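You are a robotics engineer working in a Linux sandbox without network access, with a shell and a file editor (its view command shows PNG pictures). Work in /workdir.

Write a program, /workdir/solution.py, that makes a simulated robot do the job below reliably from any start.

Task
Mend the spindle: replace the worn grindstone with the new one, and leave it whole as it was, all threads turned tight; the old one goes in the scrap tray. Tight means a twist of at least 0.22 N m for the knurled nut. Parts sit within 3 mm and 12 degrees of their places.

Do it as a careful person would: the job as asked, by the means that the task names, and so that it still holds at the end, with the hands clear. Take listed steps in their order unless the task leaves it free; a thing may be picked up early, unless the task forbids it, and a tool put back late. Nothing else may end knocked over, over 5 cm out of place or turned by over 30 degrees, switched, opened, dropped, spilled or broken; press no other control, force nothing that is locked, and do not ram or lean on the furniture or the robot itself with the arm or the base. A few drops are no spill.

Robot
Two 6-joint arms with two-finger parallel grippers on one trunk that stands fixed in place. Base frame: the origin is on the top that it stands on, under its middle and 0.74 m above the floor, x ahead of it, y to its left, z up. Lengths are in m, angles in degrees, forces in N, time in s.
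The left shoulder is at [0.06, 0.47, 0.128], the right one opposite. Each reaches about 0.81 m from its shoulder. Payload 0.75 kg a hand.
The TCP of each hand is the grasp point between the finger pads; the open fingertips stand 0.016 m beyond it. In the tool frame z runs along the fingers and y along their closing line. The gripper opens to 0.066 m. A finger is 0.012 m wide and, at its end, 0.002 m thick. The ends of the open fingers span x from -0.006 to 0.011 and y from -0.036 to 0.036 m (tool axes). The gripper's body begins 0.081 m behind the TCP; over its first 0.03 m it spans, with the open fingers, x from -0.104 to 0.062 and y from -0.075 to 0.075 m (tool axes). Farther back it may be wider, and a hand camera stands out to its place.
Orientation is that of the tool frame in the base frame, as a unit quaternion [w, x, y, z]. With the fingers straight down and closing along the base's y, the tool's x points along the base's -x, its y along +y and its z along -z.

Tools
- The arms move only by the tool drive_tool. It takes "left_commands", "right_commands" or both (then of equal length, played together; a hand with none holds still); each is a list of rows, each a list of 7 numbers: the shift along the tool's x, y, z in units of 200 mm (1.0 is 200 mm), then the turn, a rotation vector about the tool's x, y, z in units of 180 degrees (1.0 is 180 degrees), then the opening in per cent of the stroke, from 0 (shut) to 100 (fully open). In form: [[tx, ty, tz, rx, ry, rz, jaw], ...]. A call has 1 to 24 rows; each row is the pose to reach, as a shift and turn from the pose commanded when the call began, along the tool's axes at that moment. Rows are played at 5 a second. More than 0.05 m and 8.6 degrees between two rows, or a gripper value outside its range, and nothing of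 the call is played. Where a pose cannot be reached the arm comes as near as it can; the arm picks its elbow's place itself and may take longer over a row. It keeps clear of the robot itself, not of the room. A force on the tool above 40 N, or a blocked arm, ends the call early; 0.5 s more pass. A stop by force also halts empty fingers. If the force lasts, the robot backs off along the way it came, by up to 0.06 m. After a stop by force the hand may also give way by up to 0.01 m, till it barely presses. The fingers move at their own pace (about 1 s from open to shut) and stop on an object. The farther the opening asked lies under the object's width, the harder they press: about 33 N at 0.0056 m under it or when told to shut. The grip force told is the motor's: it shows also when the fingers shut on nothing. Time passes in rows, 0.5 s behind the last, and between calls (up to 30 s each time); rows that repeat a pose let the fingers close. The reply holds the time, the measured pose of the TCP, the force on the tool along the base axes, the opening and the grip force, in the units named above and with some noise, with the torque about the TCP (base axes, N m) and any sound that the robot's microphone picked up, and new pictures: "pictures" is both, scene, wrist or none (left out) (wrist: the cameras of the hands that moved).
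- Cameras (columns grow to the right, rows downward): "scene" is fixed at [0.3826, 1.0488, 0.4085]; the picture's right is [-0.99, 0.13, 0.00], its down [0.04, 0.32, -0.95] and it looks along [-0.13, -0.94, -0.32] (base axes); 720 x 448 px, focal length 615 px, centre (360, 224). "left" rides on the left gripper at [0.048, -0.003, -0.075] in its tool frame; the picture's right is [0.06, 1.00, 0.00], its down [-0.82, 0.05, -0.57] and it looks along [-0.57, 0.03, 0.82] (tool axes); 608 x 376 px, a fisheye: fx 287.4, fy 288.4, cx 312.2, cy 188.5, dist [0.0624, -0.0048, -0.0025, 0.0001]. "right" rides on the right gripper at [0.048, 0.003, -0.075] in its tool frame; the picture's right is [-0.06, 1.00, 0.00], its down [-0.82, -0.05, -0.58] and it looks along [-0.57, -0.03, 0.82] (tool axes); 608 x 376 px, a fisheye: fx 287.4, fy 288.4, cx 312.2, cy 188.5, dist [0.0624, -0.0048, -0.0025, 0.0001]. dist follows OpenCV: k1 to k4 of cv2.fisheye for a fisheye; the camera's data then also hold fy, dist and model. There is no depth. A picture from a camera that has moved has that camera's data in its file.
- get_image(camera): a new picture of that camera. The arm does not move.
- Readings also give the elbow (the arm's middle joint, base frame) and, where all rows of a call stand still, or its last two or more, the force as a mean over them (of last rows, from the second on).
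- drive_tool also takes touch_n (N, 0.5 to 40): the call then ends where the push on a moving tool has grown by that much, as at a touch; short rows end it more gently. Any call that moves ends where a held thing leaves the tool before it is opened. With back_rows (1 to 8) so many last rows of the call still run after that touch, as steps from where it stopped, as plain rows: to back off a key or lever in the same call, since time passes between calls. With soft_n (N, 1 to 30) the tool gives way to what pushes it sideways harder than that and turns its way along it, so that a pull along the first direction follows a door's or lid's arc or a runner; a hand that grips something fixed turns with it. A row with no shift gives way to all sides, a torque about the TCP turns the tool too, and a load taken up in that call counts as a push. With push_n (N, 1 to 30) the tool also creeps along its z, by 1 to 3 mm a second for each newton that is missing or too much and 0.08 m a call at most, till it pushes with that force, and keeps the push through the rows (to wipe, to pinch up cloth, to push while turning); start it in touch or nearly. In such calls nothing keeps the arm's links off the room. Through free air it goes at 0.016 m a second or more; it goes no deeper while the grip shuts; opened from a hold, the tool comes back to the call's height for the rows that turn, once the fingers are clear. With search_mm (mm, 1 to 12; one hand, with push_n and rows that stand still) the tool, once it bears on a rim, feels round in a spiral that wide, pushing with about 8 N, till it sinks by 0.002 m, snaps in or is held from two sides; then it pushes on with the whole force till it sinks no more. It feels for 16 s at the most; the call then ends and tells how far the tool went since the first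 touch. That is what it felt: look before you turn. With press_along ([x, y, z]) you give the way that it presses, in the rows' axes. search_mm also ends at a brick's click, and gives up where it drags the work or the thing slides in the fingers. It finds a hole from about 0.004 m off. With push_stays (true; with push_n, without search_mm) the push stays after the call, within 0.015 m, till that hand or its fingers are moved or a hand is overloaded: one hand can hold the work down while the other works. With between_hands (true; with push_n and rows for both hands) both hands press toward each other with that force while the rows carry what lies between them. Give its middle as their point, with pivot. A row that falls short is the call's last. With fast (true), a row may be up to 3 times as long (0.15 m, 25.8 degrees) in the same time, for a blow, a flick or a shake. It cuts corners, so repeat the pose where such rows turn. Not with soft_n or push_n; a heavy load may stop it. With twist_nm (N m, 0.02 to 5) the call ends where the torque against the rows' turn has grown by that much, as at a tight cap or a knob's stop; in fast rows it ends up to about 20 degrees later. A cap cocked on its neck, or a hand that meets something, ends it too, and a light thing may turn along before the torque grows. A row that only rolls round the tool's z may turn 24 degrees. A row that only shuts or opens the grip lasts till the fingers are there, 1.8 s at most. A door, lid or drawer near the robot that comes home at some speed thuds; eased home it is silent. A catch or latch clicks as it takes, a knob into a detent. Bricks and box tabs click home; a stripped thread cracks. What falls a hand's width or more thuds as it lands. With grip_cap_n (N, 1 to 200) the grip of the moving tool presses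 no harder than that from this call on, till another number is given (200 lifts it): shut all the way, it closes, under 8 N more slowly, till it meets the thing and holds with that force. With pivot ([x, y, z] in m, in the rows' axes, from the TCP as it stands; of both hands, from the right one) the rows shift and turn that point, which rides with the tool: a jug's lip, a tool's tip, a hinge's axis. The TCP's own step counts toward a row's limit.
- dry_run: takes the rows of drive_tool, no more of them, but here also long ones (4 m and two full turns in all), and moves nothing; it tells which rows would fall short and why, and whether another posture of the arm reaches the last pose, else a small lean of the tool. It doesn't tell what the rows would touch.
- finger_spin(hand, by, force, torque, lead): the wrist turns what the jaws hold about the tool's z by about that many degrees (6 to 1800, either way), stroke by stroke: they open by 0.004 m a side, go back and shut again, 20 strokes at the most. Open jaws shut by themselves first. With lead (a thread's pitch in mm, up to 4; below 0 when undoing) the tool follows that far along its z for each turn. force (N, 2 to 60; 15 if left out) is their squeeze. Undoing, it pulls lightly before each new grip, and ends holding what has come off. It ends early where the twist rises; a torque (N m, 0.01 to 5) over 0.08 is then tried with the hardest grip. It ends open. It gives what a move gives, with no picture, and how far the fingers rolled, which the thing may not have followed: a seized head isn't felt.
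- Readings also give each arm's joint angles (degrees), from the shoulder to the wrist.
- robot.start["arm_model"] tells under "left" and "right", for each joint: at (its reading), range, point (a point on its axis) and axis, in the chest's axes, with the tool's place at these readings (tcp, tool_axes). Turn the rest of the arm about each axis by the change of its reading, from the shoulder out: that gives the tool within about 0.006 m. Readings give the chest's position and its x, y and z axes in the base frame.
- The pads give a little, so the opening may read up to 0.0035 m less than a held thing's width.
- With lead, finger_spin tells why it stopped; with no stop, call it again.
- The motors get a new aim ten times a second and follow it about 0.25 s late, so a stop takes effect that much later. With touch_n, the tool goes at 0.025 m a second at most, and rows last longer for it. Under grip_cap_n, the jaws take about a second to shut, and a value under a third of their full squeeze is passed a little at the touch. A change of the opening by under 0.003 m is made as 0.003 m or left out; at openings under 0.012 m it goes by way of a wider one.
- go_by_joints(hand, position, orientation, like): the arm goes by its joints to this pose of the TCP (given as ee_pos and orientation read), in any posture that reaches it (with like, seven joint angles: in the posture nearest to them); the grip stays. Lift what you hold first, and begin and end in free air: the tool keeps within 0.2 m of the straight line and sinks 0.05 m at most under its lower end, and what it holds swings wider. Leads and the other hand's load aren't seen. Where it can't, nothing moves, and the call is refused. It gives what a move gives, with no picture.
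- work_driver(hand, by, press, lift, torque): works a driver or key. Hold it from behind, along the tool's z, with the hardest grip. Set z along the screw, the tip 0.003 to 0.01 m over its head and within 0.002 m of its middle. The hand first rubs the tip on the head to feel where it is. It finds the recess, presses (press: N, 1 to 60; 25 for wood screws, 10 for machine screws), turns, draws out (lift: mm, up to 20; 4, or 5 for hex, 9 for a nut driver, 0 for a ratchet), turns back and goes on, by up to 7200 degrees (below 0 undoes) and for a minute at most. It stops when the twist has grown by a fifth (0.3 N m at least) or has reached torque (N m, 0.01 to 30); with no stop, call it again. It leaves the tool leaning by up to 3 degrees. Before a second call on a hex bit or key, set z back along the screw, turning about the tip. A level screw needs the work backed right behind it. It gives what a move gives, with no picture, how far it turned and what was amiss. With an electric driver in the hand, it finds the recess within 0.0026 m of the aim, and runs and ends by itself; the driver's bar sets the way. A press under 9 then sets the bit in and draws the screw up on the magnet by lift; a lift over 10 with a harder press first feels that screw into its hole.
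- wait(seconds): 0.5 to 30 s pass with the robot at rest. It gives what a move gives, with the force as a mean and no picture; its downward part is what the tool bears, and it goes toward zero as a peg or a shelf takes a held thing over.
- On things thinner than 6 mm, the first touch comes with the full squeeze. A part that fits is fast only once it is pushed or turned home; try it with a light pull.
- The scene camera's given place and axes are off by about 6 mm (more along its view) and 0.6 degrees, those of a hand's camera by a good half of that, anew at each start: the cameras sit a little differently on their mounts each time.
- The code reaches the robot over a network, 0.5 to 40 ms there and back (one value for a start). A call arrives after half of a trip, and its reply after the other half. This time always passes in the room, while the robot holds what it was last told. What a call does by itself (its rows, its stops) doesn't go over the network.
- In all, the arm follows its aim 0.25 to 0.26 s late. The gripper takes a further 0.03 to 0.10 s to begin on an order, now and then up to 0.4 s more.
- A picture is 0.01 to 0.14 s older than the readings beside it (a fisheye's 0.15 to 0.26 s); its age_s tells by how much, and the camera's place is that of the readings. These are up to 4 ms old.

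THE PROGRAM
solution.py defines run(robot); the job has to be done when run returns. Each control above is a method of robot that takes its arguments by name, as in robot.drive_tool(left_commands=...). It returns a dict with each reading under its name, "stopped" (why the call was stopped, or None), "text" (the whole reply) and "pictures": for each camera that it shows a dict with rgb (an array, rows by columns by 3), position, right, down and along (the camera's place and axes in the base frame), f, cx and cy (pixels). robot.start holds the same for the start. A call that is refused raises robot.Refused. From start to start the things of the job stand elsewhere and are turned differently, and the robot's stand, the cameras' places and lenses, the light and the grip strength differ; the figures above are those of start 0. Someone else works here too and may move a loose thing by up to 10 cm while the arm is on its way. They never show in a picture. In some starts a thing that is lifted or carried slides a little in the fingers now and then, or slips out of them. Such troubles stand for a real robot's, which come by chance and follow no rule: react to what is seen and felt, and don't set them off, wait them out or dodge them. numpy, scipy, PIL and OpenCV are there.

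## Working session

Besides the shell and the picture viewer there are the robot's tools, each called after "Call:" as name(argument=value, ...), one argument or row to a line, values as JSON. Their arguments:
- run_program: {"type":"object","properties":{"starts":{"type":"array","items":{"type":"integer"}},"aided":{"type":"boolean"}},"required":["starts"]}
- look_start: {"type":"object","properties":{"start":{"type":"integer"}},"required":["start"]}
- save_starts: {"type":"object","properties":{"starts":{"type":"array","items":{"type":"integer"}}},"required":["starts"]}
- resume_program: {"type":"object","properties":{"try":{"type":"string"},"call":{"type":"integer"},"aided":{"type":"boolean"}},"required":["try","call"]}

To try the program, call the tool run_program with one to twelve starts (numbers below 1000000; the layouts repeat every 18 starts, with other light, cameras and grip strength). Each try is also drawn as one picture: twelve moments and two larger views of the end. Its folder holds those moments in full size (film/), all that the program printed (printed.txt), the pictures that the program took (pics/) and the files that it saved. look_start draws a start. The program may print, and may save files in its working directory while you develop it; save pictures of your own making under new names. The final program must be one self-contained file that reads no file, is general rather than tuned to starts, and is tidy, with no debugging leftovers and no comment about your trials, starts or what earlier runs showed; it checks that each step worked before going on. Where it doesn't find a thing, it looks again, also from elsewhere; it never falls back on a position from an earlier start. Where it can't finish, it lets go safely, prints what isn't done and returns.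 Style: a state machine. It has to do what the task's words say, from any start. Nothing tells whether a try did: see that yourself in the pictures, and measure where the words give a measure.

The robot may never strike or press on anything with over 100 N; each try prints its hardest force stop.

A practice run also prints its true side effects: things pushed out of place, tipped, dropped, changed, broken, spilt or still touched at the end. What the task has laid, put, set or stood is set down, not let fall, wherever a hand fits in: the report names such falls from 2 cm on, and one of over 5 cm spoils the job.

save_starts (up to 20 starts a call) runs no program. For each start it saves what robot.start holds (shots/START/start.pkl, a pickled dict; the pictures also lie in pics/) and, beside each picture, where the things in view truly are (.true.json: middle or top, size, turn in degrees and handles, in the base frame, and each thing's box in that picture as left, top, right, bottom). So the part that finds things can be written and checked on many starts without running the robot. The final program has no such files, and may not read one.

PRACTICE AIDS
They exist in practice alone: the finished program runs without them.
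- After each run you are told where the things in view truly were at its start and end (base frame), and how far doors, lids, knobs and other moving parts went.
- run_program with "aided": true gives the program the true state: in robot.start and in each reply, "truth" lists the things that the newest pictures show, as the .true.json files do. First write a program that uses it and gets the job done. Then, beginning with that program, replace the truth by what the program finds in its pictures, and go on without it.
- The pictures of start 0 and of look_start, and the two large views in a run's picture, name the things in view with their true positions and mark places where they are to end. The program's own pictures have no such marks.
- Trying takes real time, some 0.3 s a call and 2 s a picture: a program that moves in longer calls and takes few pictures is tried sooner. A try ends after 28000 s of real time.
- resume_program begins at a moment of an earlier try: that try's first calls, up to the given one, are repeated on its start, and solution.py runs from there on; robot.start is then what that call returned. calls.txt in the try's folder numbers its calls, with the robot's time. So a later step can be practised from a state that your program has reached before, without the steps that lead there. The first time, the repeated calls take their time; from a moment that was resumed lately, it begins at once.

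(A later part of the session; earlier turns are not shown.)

```bash
cd /workdir; cat dev/src/f_job*
```

```text
# ---------------------------------------------------------------------------------------- job

PITCH = 0.00175
THREAD_LENGTH = 0.01            # how far above its seat the nut leaves the thread
TIGHT, FIRM = 0.3, 0.38         # N m as read: what is enough, and what is aimed for
SNAP_FORCE = 35.0               # the hardest press on the guard, N
SETBACKS = 6                    # so often a state may fail
ROUNDS = 6                      # so often a part may be taken up within one step
SURVEY = (([0.38, 0.37, 0.32], -15, 0), ([0.27, 0.25, 0.32], -20, 0), ([0.2, 0.2, 0.36], 35, 30),
          ([0.15, 0.2, 0.32], -15, 18), ([0.2, 0.3, 0.32], -70, 12))    # left TCP, yaw and lean
SIGHTS = np.array([[-0.04, 0, 0.18], [-0.055, 0, 0.24], [-0.065, 0, 0.28]])     # in the tool frame
AROUND = np.r_[np.zeros((1, 3)), circle(1, 0, 5)[:, :3]]    # a point, and five about it
SIGHTS_PAST_LOAD = np.array([[-0.01, side * 0.15, z] for side in (-1, 1) for z in (0.17, 0.22)])


class State(Enum):
    SURVEY = 'find the spindle, the tray and the new stone'
    GAUGE = 'measure where they stand'
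    GUARD_OFF = 'take off the guard'
    NUT_OFF = 'unscrew the nut'
    FLANGE_OFF = 'take off the flange'
    WORN_OUT = 'put the worn stone in the scrap tray'
    NEW_IN = 'fit the new stone'
    FLANGE_ON = 'fit the flange'
    NUT_ON = 'start the nut on its thread'
    NUT_DOWN = 'run the nut down'
    NUT_TIGHT = 'tighten the nut'
    GUARD_ON = 'fit the guard'
    CHECK = 'check that all is in place'
    DONE = 'done'


def cheapest(costs):
    """Index of the least of an array of costs."""
    if not np.isfinite(costs).any():
        raise Setback('no pose within reach is clear of the things around')
    return np.unravel_index(np.argmin(costs), np.shape(costs))


class Job:
    """The state machine.  Each state is a method, which may name a state to go back to."""

    def __init__(self, robot):
        self.robot = robot
        self.troubles = (Setback, robot.Refused, ValueError, cv2.error)     # a fit may break down
        self.arms = [Arm(robot, 'left'), Arm(robot, 'right')]
        self.parts = spindle_parts()
        self.worn, self.flange, self.nut, self.guard, self.new = self.parts
        self.room = Room(self.arms, self.parts)
        self.worker = self.arms[0]      # the arm that is nearer to the spindle
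        self.gauged = []                # the arms whose joint offsets have been learnt
        self.views = []                 # (arm, photo) of the survey
        self.known_red = red_patches(robot.start['pictures']['scene'])      # in the fixed camera
        self.stroke = (0, 0)            # the yaws between which the hand turns the nut
        self.nut_lean = 0
        self.twist = 0                  # the most that the seated nut has taken
        self.setbacks = dict.fromkeys(State, 0)
        self.state = State.SURVEY

    def run(self):
        order = list(State)
        while self.state is not State.DONE and self.setbacks[self.state] < SETBACKS:
            state = self.state
            try:
                self.state = getattr(self, state.name.lower())() or order[order.index(state) + 1]
            except self.troubles as trouble:
                print(f'Trouble while trying to {state.value}: {trouble}')
                self.attempt(self.recover)
            self.setbacks[state] += order.index(self.state) <= order.index(state)
        if self.state is not State.DONE:
            print('Not done:', '; '.join(s.value for s in order[order.index(self.state):-1]))
        self.leave()

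    def attempt(self, action, *arguments):
        try:
            action(*arguments)
        except self.troubles as trouble:
            print(f'Trouble: {trouble}')

    def recover(self):
        """Note what has been dropped or pushed, and free the hands that carry nothing."""
        for arm in self.arms:
            if 'the force' in str(arm.reading['stopped']) and self.guard.place == 'table':
                self.guard.place = 'lost'       # it may be what the arm has met
            if arm.load:
                self.attempt(arm.set_fingers, 0)
                if not arm.grips(arm.load):
                    part, arm.load = arm.load, None
                    part.place, part.tumble = 'lost', None
                    part.foot = arm.load_pose()[:3, 3]
            if not arm.load and arm.opening < FULL_OPENING:
                arm.set_fingers(FULL_OPENING)

    def leave(self):
        """Set down whatever is held, and take both hands out of the way."""
        self.attempt(self.recover)
        for arm in self.arms:
            if arm.load:
                self.attempt(self.park, arm, 'table')
            if arm.load:
                self.attempt(arm.lower, raised(arm.pose(), -arm.load_pose()[2, 3] - 0.01))
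                self.attempt(self.let_go, arm, 'table')
        for arm in self.arms:
            self.attempt(self.retire, arm)

    # ------------------------------------------------------------------------------- states

    def survey(self):
        self.views = []
        shift = 0.02 * (self.setbacks[State.SURVEY] + self.setbacks[State.GAUGE])
        for arm in self.arms:
            pictures = []
            for (x, y, z), yaw, lean in SURVEY:
                point = [x + shift, (y + shift * np.sin(130 * shift)) * arm.sign, z]
                self.go(arm, hand_pose(point, (yaw + 300 * shift) * arm.sign, lean))
                pictures.append(arm.picture())
            arm.fit_mount(pictures)
            self.views += [(arm, arm.photo_of(picture)) for picture in pictures]
        for part, height in ((self.guard, PLATE_TOP), (self.new, 0)):
            guesses = [guess for _, photo in self.views for guess in part_guesses(
                photo, part, photo.pose[:3, 3] * [1, 1, 0] + [0.05, 0, height], 0.4, 1)]
            scores, feet = [score for score, _ in guesses], [pose[:3, 3] for _, pose in guesses]
            if max(scores, default=0) < 0.2:
                raise Setback(f'the {part.name} was not seen')
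            support = [np.dot(scores, distance(feet, foot) < 0.04) for foot in feet]
            part.foot = feet[np.argmax(np.add(support, scores))]
        self.new.place = 'table'
        self.place_tray([photo for _, photo in self.views], [0.3, 0], 0.55)

    def gauge(self):
        room, guard = self.room, self.guard
        self.worker = min(self.arms, key=lambda arm: distance(arm.shoulder, guard.foot))
        helper = next(arm for arm in self.arms if arm is not self.worker)
        calibration, looks = Calibration(self.arms, guard), []
        for arm, slant in ((helper, 25), (self.worker, 30), (self.worker, 12)):
            point, side = guard.foot + 0.05 * UP, 70 * self.setbacks[State.GAUGE] + arm.sign * 110
            if arm is helper and self.look_costs(arm, point, slant, side)[1].min() > 5:
                continue
            photo = self.look_at(arm, point, slant, side)
            if calibration.learn(arm, photo, guard.foot):
                guard.foot = calibration.spindle()[:3, 3] + PLATE_TOP * UP
                looks = looks or [v for v in self.views if calibration.learn(*v, guard.foot)]
                looks.append((arm, photo))
            elif arm is self.worker:
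                print('The spindle does not show clearly')
                return State.SURVEY if self.setbacks[State.GAUGE] % 2 else State.GAUGE
        self.gauged = list(calibration.last_joints)
        axis, yaw = calibration.spindle()[:3, 3], heading(calibration.spindle()[:3, 0])
        fits = sum(guard_fit(arm.place_photo(photo), guard, axis + PLATE_TOP * UP, [yaw, yaw + 180])
                   for arm, photo in looks)
        guard.yaw = wrapped(yaw + 180 * np.argmax(fits))
        room.spindle = upright(axis, guard.yaw)
        for part in room.stack():
            part.foot = room.seat(part)
        photos = [arm.place_photo(photo) for arm, photo in self.views + looks[-1:]
                  if arm in self.gauged]
        self.place_tray(photos, room.tray[:2, 3], 0.09)
        for photo in sorted(photos, key=lambda photo: distance(photo.pose[:3, 3], self.new.foot)):
            if self.spot(photo, self.new, self.new.foot, 0.06):
                self.new.foot[2] = 0
                break
        known = [block.hull(0.012) for block in room.blocks()]
        room.place_leaflet(find_leaflet(photos, axis, known))
        points = grid(np.arange(0, 0.6, 0.005), span(0.5, 0.005))
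        bare = blur(bare_table(photos, axis, points), 4) > 0.96
        room.spots = points[::4, ::4][bare[::4, ::4]]
        self.choose_stroke()

    def guard_off(self):
        self.take_off(self.guard)

    def nut_off(self):
        if self.nut_is_on():
            self.unscrew()
        self.take_off(self.nut)

    def flange_off(self):
        self.take_off(self.flange)

    def worn_out(self):
        if self.worn.place != 'tray':
            self.let_go(self.bring(self.worn, 'tray'), 'tray')
        self.check_tray()

    def new_in(self):
        self.put_on(self.new)

    def flange_on(self):
        self.put_on(self.flange)

    def nut_on(self):
        arm, nut = self.worker, self.nut
        if self.nut_is_on():
            self.grip_nut(self.stroke[1])
        else:
            self.bring(nut, 'spindle')
            nut.foot = arm.load_pose()[:3, 3]
        self.roll_nut(self.free_turn(max(self.stroke[0] - self.hand_yaw(), -200)), twist_nm=0.2)
        if arm.comes_up(10):
            arm.load, nut.place = nut, 'hand'
            arm.move(0.02, pace=0.01)
            raise Setback('the nut has not caught the thread')
        arm.load, nut.place = None, 'spindle'

    def nut_down(self):
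        if not self.nut_is_on():
            return State.NUT_ON
        for _ in range(self.most_strokes()):
            near_seat = self.nut_rise() < 0.0015 + PITCH * (self.stroke[1] - self.stroke[0]) / 360
            pace = ROW_TURN if near_seat else self.nut_pace()
            if self.turn_nut(*self.stroke[::-1], turn=pace, twist_nm=0.2):
                if self.nut_rise() < 0.003:
                    return State.NUT_TIGHT
                break
        print('The nut does not come to its seat, and is taken off for a new start')
        self.unscrew()
        return State.NUT_ON

    def nut_tight(self):
        if not self.nut_is_on():
            return State.NUT_ON
        arm, nut, tries = self.worker, self.nut, self.setbacks[State.NUT_TIGHT]
        self.grip_nut(self.stroke[1] - 10 * tries)      # each try meets other knurls
        twist = arm.wring(FIRM)
        arm.set_fingers(nut.opening)
        self.twist = max(self.twist, twist) if twist > SNUG else 0
        if not self.twist:
            return State.NUT_DOWN
        if self.twist < (FIRM if tries < SETBACKS - 2 else TIGHT):
            raise Setback(f'the nut took only {self.twist:.2f} N m')
        arm.move(nut.bite + 0.025, pace=0.012)

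    def guard_on(self):
        self.put_on(self.guard)

    def check(self):
        guard, spindle = self.guard, self.room.spindle
        self.face_guard()
        turned = abs(wrapped(guard.yaw - heading(spindle[:3, 0]))) > 7 + self.setbacks[State.CHECK]
        if turned or guard.tumbled or distance(guard.foot, spindle[:3, 3]) > 0.015:
            print('The guard does not sit in its place')
            return State.GUARD_ON

    # ------------------------------------------------------------------------------ looking

    def go(self, arm, pose):
        for other in self.arms:
            if other is not arm:
                self.retire(other)
        self.room.travel(arm, pose)

    def retire(self, arm):
        if np.linalg.norm((arm.pose() - arm.rest_pose)[:3, 3]) > 0.07:
            self.room.travel(arm, arm.rest_pose)

    def look_costs(self, arm, point, slant=0, side=None):
        """Tool poses that show a point, best from `slant` degrees toward the heading `side`."""
        sights = SIGHTS_PAST_LOAD if arm.load else SIGHTS
        poses = hand_pose(point, YAWS, np.c_[np.arange(-30, 41, 10)], sights[:, None, None])
        eye = (poses @ arm.mount)[..., :3, 3] - point
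        askew = np.degrees(np.arctan2(distance(eye, [0, 0]), eye[..., 2])) - slant
        costs = self.room.cost(arm, poses) + (askew / 20) ** 2 + 2 * np.linalg.norm(eye, axis=-1)
        costs += angle_between(poses, arm.pose()) / 200
        sight = point + np.multiply.outer(np.linspace(0.15, 0.7, 6), eye)
        costs += 2 * (self.room.gaps(sight).min(axis=0) < 0.01)
        if side is not None:
            costs += (wrapped(heading(eye) - side) / 50) ** 2
        return poses, costs

    def viewer(self, point):
        """The arm that best sees a point."""
        return min(self.arms, key=lambda arm: self.look_costs(arm, point)[1].min()
                   + distance(arm.pose()[:3, 3], point))

    def look_at(self, arm, point, slant=0, side=None):
        """Take a photo of a point, with the given arm or else with the one that sees it best."""
        arm = arm or self.viewer(point)
        if not arm.load and arm.opening < FULL_OPENING:
            arm.set_fingers(FULL_OPENING)
        poses, costs = self.look_costs(arm, point, slant, side)
        self.go(arm, poses[cheapest(costs)])
        return self.check_hold(arm, arm.load) if arm.load else arm.photo()

    def spot(self, photo, part, near, reach):
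        """Look for a part in a photo, and note where it stands.  Returns whether it is there."""
        others = [other.foot for other in self.parts
                  if other is not part and other.place in ('table', 'tray')]
        for score, pose in part_guesses(photo, part, near, reach):
            if score > part.faintest and all(distance(pose[:3, 3], foot) > 0.02 for foot in others):
                pose, quality = fit_part(photo, part, pose, spread(0.1, [0.002, 0.002, 0.003]))
                if quality > 0.52:
                    part.foot = pose[:3, 3]
                    return True
        return False

    def track(self, photo, part):
        """Measure anew where a part is that cannot be far off.  Returns whether it is there."""
        if part.tumbled:
            cov = spread([1.5, 1.5, 0.1], 0.004)
            pose, quality, _ = fit_lying([photo], part, part.pose, cov, search=20)
            if quality > 0.42:
                part.tumble, part.foot = pose, pose[:3, 3]
            return quality > 0.42
        pose, quality = fit_part(photo, part, part.pose, spread(0.1, 0.002), search=12)
        if quality > 0.3:
            part.foot = pose[:3, 3]
        return quality > 0.3 or self.spot(photo, part, part.foot, 0.02)

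    def seek_lost(self):
        for part in self.parts:
            if part.place == 'lost':
                self.seek(part)

    def seek(self, part):
        """Find a part that is not where it was: look there, then farther and farther around.

        After each setback the places around are other ones."""
        last, seat = part.middle * [1, 1, 0], self.room.seat(part)
        if distance(last, seat) < 0.09 and (part.colour or not part.tried):
< truncated lines 322-480 >
...      costs = [np.minimum(self.onward_costs(arm, part, goal), part.relay_cost)
                     + uses * self.grip_costs(arm, part, part.foot) for arm in arms]
        else:
            grips = part.tumbled_grips()
            costs = [self.room.righting_cost(arm, part, grips, opening) for arm, opening in hands]
        failed = sum(angle_between(grips, grip) < 25 for grip in part.tried)
        hand, lean, yaw = cheapest(np.array(costs) + 1.5 * failed ** 2)
        return *hands[hand], grips[lean, yaw]

    def spot_costs(self, part):
        """How ill each spot of bare table suits a part, for what stands near it."""
        room, spots = self.room, self.room.spots
        gaps = room.gaps(spots) - part.radius
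        costs = np.where(gaps > 0.012, 100 * np.maximum(0.025 - gaps, 0), np.inf)
        costs += 4 * distance(spots, room.spindle[:3, 3])
        costs += 20 * (np.linalg.norm(spots - part.foot, axis=1) < 0.04)
        for other in self.parts:
            if other is not part and other.place != 'lost':
                wanted = 0.18 if self.guard in (part, other) else 0.1
                costs += 15 * np.maximum(wanted - distance(spots, other.foot), 0)
        wanted = 0.1 + 0.7 * part.height
        return costs + 15 * np.maximum(wanted - distance(spots, room.tray[:3, 3]), 0)

    def retaking_cost(self, part, spot, onward, limit):
        """The cost of taking a part on from a spot or just beside it, as far as `limit`."""
        worst = 0
        for shift in 0.006 * AROUND:
            if worst < limit:
                cost = min((self.grip_costs(arm, part, spot + shift).min(axis=1) + later).min()
                           for arm, later in onward.items() if np.isfinite(later).any())
                worst = np.clip(cost, worst, worst + 10) if shift.any() else cost
        return worst

    def choose_spot(self, arm, goal):
        """The pose in which to park the load, so that it can be taken on to its goal."""
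        room, part = self.room, arm.load
        onward = {each: self.onward_costs(each, part, goal).min(axis=1) for each in self.arms}
        stance, costs = upright(np.zeros(3), part.yaw), self.spot_costs(part)
        if part.tumbled:
            stances, stance_costs = releases(part, arm.hold)
            stance = stances[cheapest(stance_costs)]
        least, best, unavoidable = np.inf, None, min(map(min, onward.values())) + 1
        for k in np.argsort(costs):
            if costs[k] + unavoidable >= least:
                break
            poses = upright(room.spots[k], YAWS) @ stance
            tools = poses @ inverse(arm.hold)
            here = room.handling_cost(arm, part, tools, room.spots[k]) + costs[k]
            here += angle_between(tools, arm.pose()) / 300
            if here.min() < least:
                here += self.retaking_cost(part, room.spots[k], onward, least - here.min())
            if here.min() < least:
                least, best = here.min(), poses[np.argmin(here)]
        if best is None:
            raise Setback(f'there is no place to set the {part.name} down')
        return best

    # ----------------------------------------------------------------------------- handling

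    def take_off(self, part):
        """Lift a part off the spindle and leave it standing on the table."""
        for _ in range(ROUNDS):
            self.seek_lost()
            aside = distance(part.foot, self.room.seat(part)) > 0.08 + part.radius
            if part.place == 'table' and aside and not part.tumbled:
                return
            self.park(self.take(part, 'table'), 'spindle')
        raise Setback(f'the {part.name} does not stay standing')

    def put_on(self, part):
        """Fit a part to the spindle, and see that it has stayed there."""
        self.seek_lost()
        if part.place != 'spindle' or part is self.guard:
            arm = self.bring(part, 'spindle')
            self.let_go(arm, 'spindle')
            if self.track(arm.photo(), part):
                return
        self.seek(part)
        if part.place != 'spindle':
            raise Setback(f'the {part.name} has not stayed on the spindle')

    def take(self, part, goal):
        """Get a part into a hand, wherever it is.  Returns the arm that has it."""
        for _ in range(ROUNDS):
            self.seek_lost()
            if part.place == 'hand':
                return next(arm for arm in self.arms if arm.load is part)
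            if part is self.guard and part.home is not None:
                self.face_guard()
            try:
                arm, opening, grip = self.choose_grip(part, goal)
            except Setback:
                if part is self.guard or distance(part.middle, self.guard.middle) > 0.2:
                    part.place = 'lost'     # it is to be looked at anew
                    raise
                self.park(self.take(self.guard, 'table'), 'spindle')
                continue
            part.tried += (grip,)
            if self.take_hold(arm, part, grip, opening):
                self.note_home(arm, self.new if part is self.worn else part)
                rise = self.room.rise(part, arm.pose())
                arm.load, part.place, part.tried = part, 'hand', ()
                arm.move(rise, pace=0.012)
                if part.tumbled:
                    self.check_hold(arm, part)
        raise Setback(f'the {part.name} keeps getting away')

    def note_home(self, arm, part):
        """Remember where the thing in the hand sits, as the place that a part is to go to."""
        if part.home is None:
            part.home, part.stance = arm.load_pose(), arm.pose()

    def take_hold(self, arm, part, grip, opening):
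        """Close the fingers on a part.  Returns False if it turns out to lie elsewhere."""
        lying = part.tumbled
        if part is not self.guard and not lying:
            part.yaw = heading(-grip[:3, 0])
        start, in_part = part.foot, inverse(part.pose) @ grip
        if lying:
            arm.set_fingers(FULL_OPENING)
        self.go(arm, part.approach(grip))
        if part is not self.guard and self.guard_has_strayed():
            self.seek(self.guard)
            return False
        for reach in (0.12, 0.03, 0.03, 0.03):
            before, photo = part.foot, arm.photo()
            loose = part.place != 'spindle' and not lying
            if not (loose and self.spot(photo, part, before, reach) or self.track(photo, part)):
                part.place = 'lost'
            grip = part.pose @ in_part
            if (part.place == 'lost' or distance(part.foot, start) > 0.025
                    or arm.leeway(arm.joints_for(grip)) < 0.5):
                return False
            if reach < 0.1 and distance(part.foot, before) < 0.0015:
                break
            arm.opening = opening
            arm.settle(part.over(grip))
        if not any(not arm.lower(grip, push) or arm.height() - grip[2, 3] < 0.0025
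                   for push in (5, 7)):
            raise Setback(f'the fingers do not get round the {part.name}')
        arm.set_fingers(0)
        if not arm.grips(part):
            part.place = 'lost'
            return False
        arm.hold = inverse(arm.pose()) @ part.pose
        self.check_hold(arm, part)
        return True

    def bring(self, part, goal):
        """Carry a part till it bears on its goal.  Returns the arm, which still holds it."""
        for _ in range(ROUNDS):
            arm = self.take(part, goal)
            if not part.tumbled:
                if self.fit_on(arm) if goal == 'spindle' else self.lay_in_tray(arm):
                    return arm
                part.relays += 1
            self.park(arm, goal)
            if part.relays > 1:
                part.place = 'lost'
        raise Setback(f'no hand gets the {part.name} to the {goal}')

    def fit_on(self, arm):
        """Lower the load onto the spindle.  Returns False if it needs another grip for that."""
        part = arm.load
        turns = [0] if part is self.guard else np.arange(-180, 180, 3)
        homes = part.home @ upright(np.zeros(3), turns)
        costs = self.fitting_costs(arm, part, homes @ inverse(arm.hold))
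        if costs.min() > part.relay_cost + 1:
            return False
        home = homes[cheapest(costs)]
        for shift in 0.0018 * AROUND:
            self.go(arm, raised(home, CLEAR_HEIGHT - part.seat) @ inverse(arm.hold))
            self.check_hold(arm, part)
            if self.slide_on(arm, upright(shift) @ home @ inverse(arm.hold)):
                return True
            arm.move(CLEAR_HEIGHT - arm.load_pose()[2, 3], pace=0.012)
        return False

    def slide_on(self, arm, seated):
        """Take the load down the shaft to the tool pose `seated`.  Returns if it got there."""
        part = arm.load
        arm.settle(raised(seated, SHAFT_TOP - part.seat + (0.008 if part is self.guard else 0.005)))
        end = raised(seated, THREAD_LENGTH if part is self.nut else 0)
        for push in (5, 7, 7, 7):
            if not arm.lower(raised(end, -0.012), push):
                return False
            if arm.height() - end[2, 3] < 0.004:
                return part is not self.guard or arm.press(end, SNAP_FORCE) or not arm.comes_up(10)
            if push > 5:
                if part is self.guard or not arm.feel_for_hole():
                    return False
                end[:2, 3] = arm.pose()[:2, 3]
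        return False

    def lay_in_tray(self, arm):
        """Lower the load into the tray.  Returns False if it needs another grip for that."""
        room = self.room
        for _ in range(5):
            foot = room.tray[:3, 3] + TRAY_FLOOR * UP
            poses = upright(foot, YAWS)
            costs = room.handling_cost(arm, arm.load, poses @ inverse(arm.hold), foot)
            if costs.min() > arm.load.relay_cost + 1:
                return False
            pose = poses[cheapest(costs)]
            seen, share = find_tray(self.hover(arm, pose), foot, 0.12)
            if share < 0.25:
                self.place_tray([self.look_at(arm, foot)], foot, 0.2)
            elif distance(seen[:3, 3], foot) > 0.012:
                room.tray = seen
            else:
                self.set_down(arm, pose)
                return True
        raise Setback('the tray is not under the hand')

    def park(self, arm, goal):
        part = arm.load
        for _ in range(3):
            pose, hold = self.choose_spot(arm, goal), arm.hold
            self.hover(arm, pose)
            if angle_between(hold, arm.hold) < 8:
                break
        self.set_down(arm, pose)
        if part is self.flange and part.topple < tilt_of(pose) < 120:
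            arm.drag(-pose[:3, 2])
        self.let_go(arm, 'table')

    def hover(self, arm, pose):
        """Bring the load just over a pose.  Returns a photo from there."""
        self.go(arm, raised(pose, 0.028) @ inverse(arm.hold))
        return self.check_hold(arm, arm.load)

    def set_down(self, arm, pose):
        """Lower the load till it stands."""
        standing, leeway = pose @ inverse(arm.hold), 0.011 + 0.003 * self.setbacks[self.state]
        if not any(arm.lower(raised(standing, -0.007 - leeway), push)
                   and arm.height() - standing[2, 3] < leeway for push in (5, 7)):
            arm.load.foot = pose[:3, 3]
            raise Setback(f'the {arm.load.name} does not come to stand')

    def let_go(self, arm, place):
        part, place = arm.load, 'lost' if arm.load.tumbled else place
        part.put(arm.load_pose())
        arm.set_fingers(min(max(part.opening, arm.read('width') + 0.01), FULL_OPENING))
        arm.load, part.place, part.tumble = None, place, None
        arm.move(part.bite + 0.025, pace=0.012)

    # ------------------------------------------------------------------------------ the nut

    def nut_is_on(self):
        self.seek_lost()
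        return self.nut.place == 'spindle'

    def most_strokes(self):
        return int(1.6 * 360 * THREAD_LENGTH / PITCH / (self.stroke[1] - self.stroke[0]))

    def nut_pace(self):
        return max(ROW_TURN, 18 - abs(self.nut_lean))

    def hand_yaw(self):
        middle = np.mean(self.stroke)
        return middle + wrapped(heading(-self.worker.pose()[:3, 0]) - middle)

    def nut_rise(self):
        return self.nut.foot[2] - self.nut.home[2, 3]

    def free_turn(self, degrees):
        """So much of a turn as the arm can make with the grip that it has on the nut."""
        arm, nut, room = self.worker, self.nut, self.room
        turns = upright(nut.foot, np.linspace(0, degrees, 21)[1:]) @ upright(-nut.foot)
        q = arm.joints_for(turns @ arm.pose())
        gaps = room.arm_gaps(arm, q, nut.width, room.beneath(nut, nut.foot))[0].min(axis=1)
        return degrees * np.cumprod((arm.leeway(q) > 0.3) & (gaps > 0)).mean()

    def grip_nut(self, yaw):
        """Bring the open fingers round the nut at a yaw, centre them and close them."""
        arm, nut = self.worker, self.nut
        around = nut.grip(nut.foot, self.hand_yaw(), self.nut_lean)
        if np.linalg.norm((arm.pose() - around)[:3, 3]) > 0.008:
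            found = self.take_hold(arm, nut, nut.grip(nut.foot, yaw, self.nut_lean), nut.opening)
        else:
            arm.set_fingers(nut.opening)
            arm.move(0, yaw - self.hand_yaw(), nut.foot, turn=self.nut_pace(), rest=1)
            found = self.track(arm.photo(), nut)
            grip = nut.grip(nut.foot, yaw, self.nut_lean)
            for _ in range(3):
                if np.linalg.norm((arm.pose() - grip)[:3, 3]) > 0.0014:
                    arm.steer(grip)
            arm.set_fingers(0)
            arm.hold = inverse(arm.pose()) @ upright(nut.foot, yaw)
        if not found or not arm.grips(nut):
            nut.place = 'lost'
            raise Setback('the fingers have not closed on the nut')

    def roll_nut(self, degrees, **options):
        """Turn the gripped nut along its thread.  Returns whether the twist ended the turn."""
        arm, start = self.worker, self.hand_yaw()
        options.setdefault('turn', self.nut_pace())
        stopped = arm.move(PITCH * degrees / 360, degrees, self.nut.foot, **options)
        self.nut.foot = self.nut.foot + PITCH * (self.hand_yaw() - start) / 360 * UP
        return stopped

    def turn_nut(self, start, end, **options):
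        self.grip_nut(start)
        return self.roll_nut(end - start, **options)

    def unscrew(self):
        """Turn the nut till it comes off, and lift it."""
        arm, nut = self.worker, self.nut
        self.grip_nut(self.stroke[1])
        self.note_home(arm, nut)
        for _ in range(self.most_strokes()):
            if self.nut_rise() > 0.7 * THREAD_LENGTH and arm.comes_up(12):
                arm.load, nut.place = nut, 'hand'
                arm.move(0.02, pace=0.01)
                return
            self.turn_nut(*self.stroke)
        raise Setback('the nut does not come off')


def run(robot):
    Job(robot).run()
```

```bash
cd /workdir; sed -n 315,485p dev/src/f_job.py
```

```text
    def seek(self, part):
        """Find a part that is not where it was: look there, then farther and farther around.

        After each setback the places around are other ones."""
        last, seat = part.middle * [1, 1, 0], self.room.seat(part)
        if distance(last, seat) < 0.09 and (part.colour or not part.tried):
            rise = np.clip(part.foot[2] - seat[2], 0, THREAD_LENGTH) if part is self.nut else 0
            part.place = 'spindle'
            part.put(upright(seat + rise * UP, part.yaw))
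            if self.track(self.look_at(self.worker, part.foot + part.height * UP, 15), part):
                return
        part.place, examined = 'lost', []
        rings = [circle(r, 0, count)[:, :3] for r, count in ((0, 1), (0.15, 5), (0.3, 9))]
        for point in last + np.vstack(rings) @ about(2, self.setbacks[self.state]):
            if min(self.look_costs(arm, point)[1].min() for arm in self.arms) > 12:
                continue
            photo = self.without_others(self.look_at(None, point), part)
            for pose, quality, _ in find_lying([photo], part, point, 0.2)[:12]:
                middle = apply(pose, [part.height / 2 * UP])[0]
                if quality > 0.5 and all(distance(middle, other) > 0.02 for other in examined):
                    examined.append(middle)
                    if self.examine(part, middle):
                        return
        part.foot, part.tumble, part.tried = last, None, ()
        raise Setback(f'the {part.name} is not to be seen')

    def without_others(self, photo, part):
        """Mask the parts in a photo that might be taken for the one that is sought."""
        for other in self.parts:
            if other is not part and other.place not in ('hand', 'lost') and part.flat:
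                mask_part(photo, other, other.pose)
        return photo

    def examine(self, part, point):
        """Learn from two sides how a part lies near a point.  Returns whether it is there."""
        axis = self.room.spindle[:3, 3]
        arm, side = self.viewer(point), heading(point - axis)
        if self.look_costs(arm, point)[1].min() > 12:
            return False
        photos = [self.without_others(self.look_at(arm, point, 28, side + turn), part)
                  for turn in (-60, 60)]
        levels = (0, part.seat) if distance(point, axis) < 0.07 else (0,)
        fits = [fit for z in levels for fit in find_lying(photos, part, np.r_[point[:2], z], 0.05)]
        if not fits:
            return False
        pose, quality, proof = max(fits, key=lambda fit: fit[2])
        leaflet = self.room.leaflet     # its drawings are like the parts, the tray like the nut
        doubtful = part is self.nut or (leaflet and leaflet.gap(*pose[:3, 3]) < 0.01)
        in_stand = min(block.gap(*pose[:3, 3]) for block in self.room.stand) < 0.005
        if quality < (0.73 if doubtful else 0.58) or proof < 50 or in_stand:
            return False
        part.put(max(pose, part.grounded(pose), key=lambda each: each[2, 3]))
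        threaded = not part.tumbled and distance(part.foot, axis) < 0.012
        part.place = 'spindle' if threaded else 'table'
        return True

    def place_tray(self, photos, near, reach):
        pose, share = max((find_tray(photo, near, reach) for photo in photos), key=lambda f: f[1])
        if share < 0.5:
            raise Setback('the tray was not seen')
        self.room.tray = pose

    def face_guard(self):
        """Look at the guard's open side, to learn where it stands and how it is turned."""
        guard, yaws, clearest = self.guard, np.arange(-180, 180), 0
        for turn in (50, -50, 130, -130, 0):
            if guard.tumbled or clearest > 4:
                break
            photo = self.look_at(None, guard.foot + 0.05 * UP, 32, guard.yaw - 90 + turn)
            if not self.spot(photo, guard, guard.foot, 0.12):
                self.seek(guard)
                clearest = 0
                continue
            fits = guard_fit(photo, guard, guard.foot, yaws)
            best = np.argmax(fits)
            clarity = fits[best] - fits[abs(wrapped(yaws - yaws[best])) > 15].max()
            if clarity > max(clearest, 1.5):
                clearest, guard.yaw = clarity, yaws[best]
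        if not (guard.tumbled or clearest):
            raise Setback('the open side of the guard does not show')

    def guard_has_strayed(self):
        """Whether the fixed camera shows that the guard has been moved, maybe into the way."""
        picture = self.robot.get_image(camera='scene')['pictures']['scene']
        known, self.known_red = self.known_red, np.maximum(self.known_red, red_patches(picture))
        return stray_red(picture, known, self.guard) > 0.001

    def check_hold(self, arm, part):
        """Measure how a part sits between the fingers.  Returns the photo, the part masked."""
        photo, pose, quality = arm.photo(), arm.load_pose(), 1
        if part.tumbled:
            swings = tipped(np.zeros(3), 0, [0] if part.flat else span(72, 8))
            fits = [fit_lying([photo], part, guess, spread([3, 3, 0.1], 0.003))
                    for guess in arm.pose() @ swings @ arm.hold]
            seen, clarity, _ = max(fits, key=lambda fit: fit[2])
            pose = seen if clarity > 0.55 else pose
        else:
            slides = [fit_part(photo, part, raised(pose, -slide), spread(0.1, 0.003), search=14)
                      for slide in (0, 0.006, 0.012)]
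            pose, quality = slides[np.argmax([fit[1] - 0.03 * k for k, fit in enumerate(slides)])]
            seen, better = fit_part(photo, part, pose, spread([4, 4, 0.1], 0.003), search=8)
            glaring = better > quality + 0.1 and angle_between(seen, pose) > 8
            if glaring or (part in (self.guard, self.new) and better > quality - 0.03):
                pose, quality = seen, better
        if quality < 0.3 or not arm.grips(part):
            raise Setback(f'the {part.name} does not sit well in the hand')
        arm.hold = inverse(arm.pose()) @ pose
        mask_part(photo, part, pose)
        return photo

    def check_tray(self):
        """See that the worn stone lies in the tray."""
        room, worn = self.room, self.worn
        photo = self.look_at(None, worn.foot)
        if not self.spot(photo, worn, worn.foot, 0.12):
            self.seek(worn)
            photo = self.look_at(None, worn.foot)
        mask_part(photo, worn, worn.pose)
        self.place_tray([photo], room.tray[:2, 3], 0.15)
        inside = abs(inverse(room.tray) @ worn.pose)[:2, 3] < TRAY_HALF - worn.radius + 0.008
        worn.place = 'tray' if inside.all() and not worn.tumbled else 'table'
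        if worn.place != 'tray':
            raise Setback('the worn stone does not lie in the tray')

    # ----------------------------------------------------------------------------- planning

    def grip_costs(self, arm, part, foot):
        """The cost of each grip on a part at a place, indexed [lean, yaw]."""
        return self.room.handling_cost(arm, part, part.grip(foot, YAWS, np.c_[LEANS]), foot)

    def fitting_costs(self, arm, part, poses):
        """The cost of tool poses for fitting a part.

        The arm's errors cancel where it goes on from the stance in which its seat was seen."""
        costs = self.room.handling_cost(arm, part, poses, self.room.seat(part))
        possible = np.isfinite(costs) & (arm is self.worker)
        return np.where(possible, (angle_between(poses, part.stance) / 4.5) ** 2, np.inf)

    def onward_costs(self, arm, part, goal):
        """For each grip on a part as it stands, the cost of reaching its goal with that grip."""
        costs = np.zeros((len(LEANS), len(YAWS)))
        if goal == 'tray':
            costs = self.grip_costs(arm, part, self.room.tray[:3, 3] + TRAY_FLOOR * UP)
        elif goal == 'spindle':
            turn = heading(part.home[:3, 0]) - part.yaw if part is self.guard else 0
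            poses = part.grip(self.room.seat(part), YAWS + turn, np.c_[LEANS])
            costs = self.fitting_costs(arm, part, poses)
        return costs if part is self.guard else np.tile(costs.min(axis=1)[:, None], len(YAWS))

    def choose_stroke(self):
        """Decide at which lean, and between which yaws, the hand is to turn the nut."""
        costs, steps = self.grip_costs(self.worker, self.nut, self.nut.foot), np.arange(5, 29)
        strokes = [np.mean([np.roll(costs, -k, axis=1) for k in range(n + 1)], axis=0) + 20 / n
                   for n in steps]
        length, lean, yaw = cheapest(np.array(strokes))
        self.stroke, self.nut_lean = (YAWS[yaw], YAWS[yaw] + 10 * steps[length]), LEANS[lean]

    def choose_grip(self, part, goal):
        """The arm, the opening and the tool pose with which to take a part."""
        arms, uses = ([self.worker], 2) if part.place == 'spindle' else (self.arms, 1)
        openings = [FULL_OPENING, part.tight_opening] if part.tumbled else [part.opening]
        hands = list(product(arms, openings))
        if not part.tumbled:
            grips = part.grip(part.foot, YAWS, np.c_[LEANS])
            costs = [np.minimum(self.onward_costs(arm, part, goal), part.relay_cost)
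                     + uses * self.grip_costs(arm, part, part.foot) for arm in arms]
        else:
            grips = part.tumbled_grips()
            costs = [self.room.righting_cost(arm, part, grips, opening) for arm, opening in hands]
        failed = sum(angle_between(grips, grip) < 25 for grip in part.tried)
```

```bash
cd /workdir; sed -n 150,260p dev/sim.py; cd dev; (OMP_NUM_THREADS=1 timeout 400 python3 sim.py logged 0 36 0.04 0.15 > /tmp/simA.txt 2>&1 &) ; (OMP_NUM_THREADS=1 timeout 400 python3 sim.py known 100 136 0.0 0.1 > /tmp/simB.txt 2>&1 &); sleep 240; cut -c1-220 /tmp/simA.txt; cut -c1-220 /tmp/simB.txt
```

```text
Arm.press = lambda arm, pose, force: True; Arm.photo = lambda arm: Shot(arm); Arm.feel_for_hole = lambda arm: False
Job.spot, Job.track, Job.check_hold, Job.take_hold = spot, track, check_hold, take_hold
Job.without_others = lambda job, photo, part: photo
Job.guard_has_strayed = lambda job: distance(W.true[job.guard].foot, job.guard.foot) > 0.03
lib.find_lying = lying; lib.mask_part = lambda *a: None; lib.find_tray = lambda photo, near, reach: (W.room.tray, 0.9)
lib.guard_fit = lambda photo, guard, foot, yaws: 10 * np.exp(-(wrapped(yaws - W.true[guard].yaw) / 10) ** 2)
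BASES = {}
for d in sorted(glob.glob('/workdir/runs/06[012]_start*')): BASES.setdefault(int(d.split('start')[1]) % 18, d)
def logged(layout):
    d = BASES[layout]; R = Run.__new__(Run); R.dir = d; job = R.snap('guard_off')
    job.troubles = (Setback,); job.setbacks = dict.fromkeys(State, 0)
    for arm in job.arms: arm.slack = np.zeros(6); set_reading(arm, arm.read_joints())
    return job
PLACES = [(.247, .177, -135), (.177, .177, -135), (.177, .106, -135), (.15, 0, 90), (.15, .1, 90), (.177, -.035, 135), (.248, -.106, 135)]
def made_up(rng, novel):
    job = logged(0); room = job.room
    while True:
        x, y, yaw = PLACES[rng.integers(len(PLACES))]
        if novel: yaw = rng.choice([90, 135, -135, 180, 45, -90, -45, 0]); x, y = rng.uniform(.15, .35), rng.uniform(-.2, .2)
        room.spindle = upright([x, y, 0], yaw); task = upright([x, y, 0], yaw - 90)
        room.tray = task @ upright([.01, -.3, 0], 90); room.leaflet = None; job.new.place = 'lost'
        for p in room.stack(): p.put(upright(room.seat(p), yaw))
        a = np.radians(rng.uniform(60, 115)); foot = apply(task, [rng.uniform(.14, .28) * np.array([np.cos(a), np.sin(a), 0])])[0]
        stand = lambda p: min(b.gap(*p) for b in room.stand)
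        if not (.1 < room.tray[0, 3] < .5 and abs(room.tray[1, 3]) < .42 and stand(room.tray[:3, 3]) > .09): continue
        if not (.02 < foot[0] < .5 and abs(foot[1]) < .35 and stand(foot) > .06): continue
        job.new.put(upright(foot)); job.new.place = 'table'
        if rng.random() < 0.75:
            for k in range(200):
                h = yaw + 90 + rng.uniform(-40, 40); at = room.spindle[:3, 3] + rng.uniform(.19, .36) * np.array([np.cos(np.radians(h)), np.sin(np.radians(h)), 0])
                pose = upright(at, yaw + rng.uniform(-20, 20)); pts = apply(pose, grid(span(.21, .03), span(.096, .032)).reshape(-1, 3))
                if room.gaps(pts).min() > 0.025: room.place_leaflet(pose); break
        break
    room.spots = grid(np.arange(0, .53, .02), span(.5, .02)).reshape(-1, 3)
    job.worker = min(job.arms, key=lambda arm: distance(arm.shoulder, job.guard.foot))
    for arm in job.arms: arm.offsets = np.radians(rng.normal(0, [.6, .3, .3, 1.5, 1.2, 2])); set_reading(arm, arm.joints_for(arm.rest_pose))
    return job
def play(kind, seed, p_slip, p_move, verbose=False):
    global W
    rng = np.random.default_rng(seed); out = io.StringIO(); t0 = time.time()
    job = logged(seed % 18) if kind == 'logged' else made_up(rng, kind == 'novel')
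    W = World(job, rng, p_slip, p_move); r = job.room
    where = f"sp {np.round(r.spindle[:2, 3], 3)}@{heading(r.spindle[:3, 0]):.0f} new {np.round(job.new.foot[:2], 2)} leaf {r.leaflet and np.round(r.leaflet.pose[:2, 3], 2)}"
    with contextlib.redirect_stdout(sys.stdout if verbose else out):
        try:
            if kind != 'logged': job.choose_stroke()
            job.state = State.GUARD_OFF; job.run()
        except BaseException: print('CRASH', traceback.format_exc()[-400:].replace('\n', ' | '))
    T = W.true; ok = job.state is State.DONE
    right = all(T[p].place == 'spindle' for p in (job.new, job.flange, job.nut, job.guard)) and W.tight and W.support(job.worn, T[job.worn].pose) == TRAY_FLOOR and abs(wrapped(T[job.guard].yaw - heading(r.spindle[:3, 0]))) < 12
    lines = [l for l in out.getvalue().splitlines() if 'left the tool' not in l]
    return dict(kind=kind, seed=seed, ok=ok, right=bool(right), where=where, events=W.events, hits=W.hits, lines=lines, calls=W.calls, real=time.time() - t0, stroke=(job.stroke[1] - job.stroke[0], job.nut_lean))
def report(r):
    tag = 'ok' if r['ok'] and r['right'] else 'WRONG' if r['ok'] else 'FAIL'
    text = f"{tag} {r['kind']} {r['seed']} {r['where']} calls {r['calls']} {r['real']:.0f}s events {len(r['events'])} hits {sorted(set(r['hits']), key=lambda h: h[2])[:2]}"
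    if tag != 'ok' or r['lines']: text += ''.join('\n      ' + e for e in r['events']) + ''.join(f'\n    {c}x {l[:230]}' for l, c in collections.Counter(r['lines']).items())
    return text
if __name__ == '__main__':
    kind, a, b, ps, pm = sys.argv[1], int(sys.argv[2]), int(sys.argv[3]), float(sys.argv[4]), float(sys.argv[5])
    for seed in range(a, b): print(report(play(kind, seed, ps, pm)), flush=True)
ok logged 0 sp [0.252 0.179]@-135 new [0.17 0.05] leaf [0.41 0.03] calls 181 3s events 1 hits []
ok logged 1 sp [0.182 0.178]@-134 new [0.24 0.05] leaf [ 0.3  -0.11] calls 192 2s events 1 hits []
ok logged 2 sp [0.243 0.179]@-135 new [0.19 0.03] leaf [0.53 0.06] calls 177 3s events 1 hits []
ok logged 3 sp [0.15  0.001]@89 new [0.19 0.28] leaf [-0.2  0.1] calls 262 10s events 1 hits []
ok logged 4 sp [0.15  0.097]@89 new [0.17 0.27] leaf [-0.18  0.17] calls 241 6s events 0 hits []
ok logged 5 sp [0.242 0.179]@-134 new [0.11 0.08] leaf [ 0.46 -0.03] calls 241 14s events 2 hits []
ok logged 6 sp [0.143 0.1  ]@90 new [0.18 0.29] leaf [-0.16  0.07] calls 279 9s events 1 hits []
ok logged 7 sp [0.253 0.18 ]@-135 new [0.12 0.03] leaf [0.39 0.01] calls 192 4s events 2 hits []
ok logged 8 sp [0.248 0.179]@-135 new [0.09 0.07] leaf [ 0.31 -0.04] calls 207 6s events 2 hits []
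ok logged 9 sp [0.146 0.103]@90 new [0.24 0.31] leaf [-0.16  0.08] calls 256 5s events 1 hits []
ok logged 10 sp [0.247 0.179]@-135 new [0.13 0.  ] leaf [ 0.47 -0.04] calls 197 4s events 2 hits []
ok logged 11 sp [0.174 0.108]@-135 new [ 0.02 -0.11] leaf [0.42 0.02] calls 229 13s events 3 hits []
ok logged 12 sp [0.251 0.182]@-134 new [0.12 0.07] leaf [0.45 0.06] calls 221 10s events 3 hits []
ok logged 13 sp [ 0.174 -0.035]@135 new [0.2  0.14] leaf [-0.1  -0.18] calls 218 4s events 0 hits []
ok logged 14 sp [0.252 0.18 ]@-135 new [ 0.11 -0.06] leaf [0.47 0.02] calls 207 8s events 2 hits []
ok logged 15 sp [0.149 0.101]@90 new [0.09 0.28] leaf [-0.18  0.24] calls 245 4s events 2 hits []
ok logged 16 sp [0.251 0.181]@-135 new [0.07 0.08] leaf [0.45 0.08] calls 190 5s events 0 hits []
ok logged 17 sp [ 0.254 -0.103]@136 new [0.07 0.1 ] leaf [ 0.19 -0.29] calls 194 11s events 0 hits []
ok logged 18 sp [0.252 0.179]@-135 new [0.17 0.05] leaf [0.41 0.03] calls 178 3s events 0 hits []
ok logged 19 sp [0.182 0.178]@-134 new [0.24 0.05] leaf [ 0.3  -0.11] calls 201 3s events 4 hits []
ok logged 20 sp [0.243 0.179]@-135 new [0.19 0.03] leaf [0.53 0.06] calls 182 3s events 2 hits []
ok logged 21 sp [0.15  0.001]@89 new [0.19 0.28] leaf [-0.2  0.1] calls 254 8s events 3 hits []
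ok logged 22 sp [0.15  0.097]@89 new [0.17 0.27] leaf [-0.18  0.17] calls 246 4s events 2 hits []
ok logged 23 sp [0.242 0.179]@-134 new [0.11 0.08] leaf [ 0.46 -0.03] calls 194 4s events 0 hits []
ok logged 24 sp [0.143 0.1  ]@90 new [0.18 0.29] leaf [-0.16  0.07] calls 325 11s events 3 hits []
ok logged 25 sp [0.253 0.18 ]@-135 new [0.12 0.03] leaf [0.39 0.01] calls 178 3s events 1 hits []
ok logged 26 sp [0.248 0.179]@-135 new [0.09 0.07] leaf [ 0.31 -0.04] calls 198 5s events 0 hits []
ok logged 27 sp [0.146 0.103]@90 new [0.24 0.31] leaf [-0.16  0.08] calls 272 8s events 3 hits []
ok logged 28 sp [0.247 0.179]@-135 new [0.13 0.  ] leaf [ 0.47 -0.04] calls 195 5s events 4 hits []
ok logged 29 sp [0.174 0.108]@-135 new [ 0.02 -0.11] leaf [0.42 0.02] calls 209 7s events 1 hits []
ok logged 30 sp [0.251 0.182]@-134 new [0.12 0.07] leaf [0.45 0.06] calls 178 3s events 0 hits []
ok logged 31 sp [ 0.174 -0.035]@135 new [0.2  0.14] leaf [-0.1  -0.18] calls 241 4s events 2 hits []
ok logged 32 sp [0.252 0.18 ]@-135 new [ 0.11 -0.06] leaf [0.47 0.02] calls 234 6s events 4 hits []
ok logged 33 sp [0.149 0.101]@90 new [0.09 0.28] leaf [-0.18  0.24] calls 238 4s events 2 hits []
ok logged 34 sp [0.251 0.181]@-135 new [0.07 0.08] leaf [0.45 0.08] calls 208 5s events 2 hits []
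ok logged 35 sp [ 0.254 -0.103]@136 new [0.07 0.1 ] leaf [ 0.19 -0.29] calls 192 12s events 0 hits []
ok known 100 sp [ 0.177 -0.035]@135 new [0.09 0.23] leaf [-0.16 -0.16] calls 231 6s events 0 hits []
ok known 101 sp [ 0.248 -0.106]@135 new [0.11 0.02] leaf None calls 190 4s events 0 hits []
ok known 102 sp [0.15 0.  ]@90 new [0.14 0.26] leaf [-0.21 -0.03] calls 284 10s events 1 hits []
ok known 103 sp [0.15 0.  ]@90 new [0.2  0.16] leaf None calls 281 14s events 1 hits []
ok known 104 sp [0.15 0.1 ]@90 new [0.13 0.27] leaf [-0.18 -0.03] calls 243 4s events 2 hits []
ok known 105 sp [0.177 0.177]@-135 new [0.12 0.03] leaf [ 0.31 -0.  ] calls 179 4s events 0 hits []
ok known 106 sp [0.15 0.  ]@90 new [0.22 0.14] leaf [-0.17  0.12] calls 280 9s events 1 hits []
ok known 107 sp [0.15 0.1 ]@90 new [0.11 0.31] leaf [-0.21  0.14] calls 248 5s events 0 hits []
ok known 108 sp [0.247 0.177]@-135 new [0.15 0.06] leaf [ 0.33 -0.01] calls 181 4s events 0 hits []
ok known 109 sp [0.15 0.  ]@90 new [0.08 0.24] leaf [-0.16 -0.07] calls 257 11s events 0 hits []
ok known 110 sp [0.15 0.1 ]@90 new [0.16 0.34] leaf [-0.18  0.11] calls 245 3s events 0 hits []
ok known 111 sp [0.15 0.  ]@90 new [0.22 0.2 ] leaf [-0.21  0.02] calls 279 10s events 1 hits []
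ok known 112 sp [0.247 0.177]@-135 new [0.1  0.14] leaf [0.47 0.1 ] calls 177 3s events 0 hits []
ok known 113 sp [0.247 0.177]@-135 new [0.11 0.02] leaf None calls 190 5s events 0 hits []
ok known 114 sp [0.15 0.1 ]@90 new [0.1  0.25] leaf [-0.18  0.1 ] calls 246 3s events 0 hits []
ok known 115 sp [0.15 0.1 ]@90 new [0.14 0.32] leaf None calls 243 3s events 0 hits []
ok known 116 sp [0.15 0.1 ]@90 new [0.2  0.31] leaf [-0.17  0.25] calls 241 3s events 0 hits []
ok known 117 sp [ 0.248 -0.106]@135 new [0.13 0.07] leaf [-0.1  -0.15] calls 197 4s events 0 hits []
FAIL known 118 sp [0.177 0.106]@-135 new [ 0.11 -0.06] leaf [ 0.32 -0.03] calls 111 2s events 0 hits []
    6x Trouble while trying to fit the new stone: no pose within reach is clear of the things around
    1x Not done: fit the new stone; fit the flange; start the nut on its thread; run the nut down; tighten the nut; fit the guard; check that all is in place
ok known 119 sp [ 0.248 -0.106]@135 new [0.15 0.12] leaf None calls 192 4s events 1 hits []
ok known 120 sp [0.15 0.  ]@90 new [0.06 0.21] leaf [-0.16 -0.14] calls 281 13s events 0 hits []
ok known 121 sp [0.15 0.1 ]@90 new [0.14 0.32] leaf None calls 247 4s events 0 hits []
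ok known 122 sp [ 0.248 -0.106]@135 new [0.17 0.07] leaf None calls 179 3s events 0 hits []
ok known 123 sp [0.247 0.177]@-135 new [0.08 0.12] leaf [ 0.35 -0.13] calls 189 4s events 2 hits []
ok known 124 sp [ 0.248 -0.106]@135 new [0.15 0.1 ] leaf None calls 211 4s events 3 hits []
ok known 125 sp [0.15 0.  ]@90 new [0.16 0.19] leaf [-0.19  0.09] calls 271 11s events 1 hits []
ok known 126 sp [0.177 0.106]@-135 new [ 0.12 -0.03] leaf None calls 196 10s events 0 hits []
ok known 127 sp [0.15 0.  ]@90 new [0.21 0.17] leaf None calls 259 10s events 1 hits []
ok known 128 sp [0.15 0.1 ]@90 new [0.16 0.3 ] leaf [-0.13  0.32] calls 241 3s events 0 hits []
ok known 129 sp [0.15 0.  ]@90 new [0.23 0.25] leaf None calls 256 7s events 0 hits []
ok known 130 sp [ 0.177 -0.035]@135 new [0.12 0.14] leaf [-0.16 -0.15] calls 233 6s events 3 hits []
ok known 131 sp [0.15 0.  ]@90 new [0.14 0.21] leaf [-0.17 -0.06] calls 255 9s events 1 hits []
ok known 132 sp [0.247 0.177]@-135 new [ 0.13 -0.05] leaf [ 0.51 -0.06] calls 195 4s events 1 hits []
ok known 133 sp [0.15 0.  ]@90 new [0.16 0.19] leaf [-0.19 -0.07] calls 280 15s events 0 hits []
ok known 134 sp [ 0.177 -0.035]@135 new [0.03 0.12] leaf None calls 264 6s events 4 hits []
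ok known 135 sp [0.15 0.  ]@90 new [0.22 0.26] leaf None calls 258 7s events 1 hits []
```

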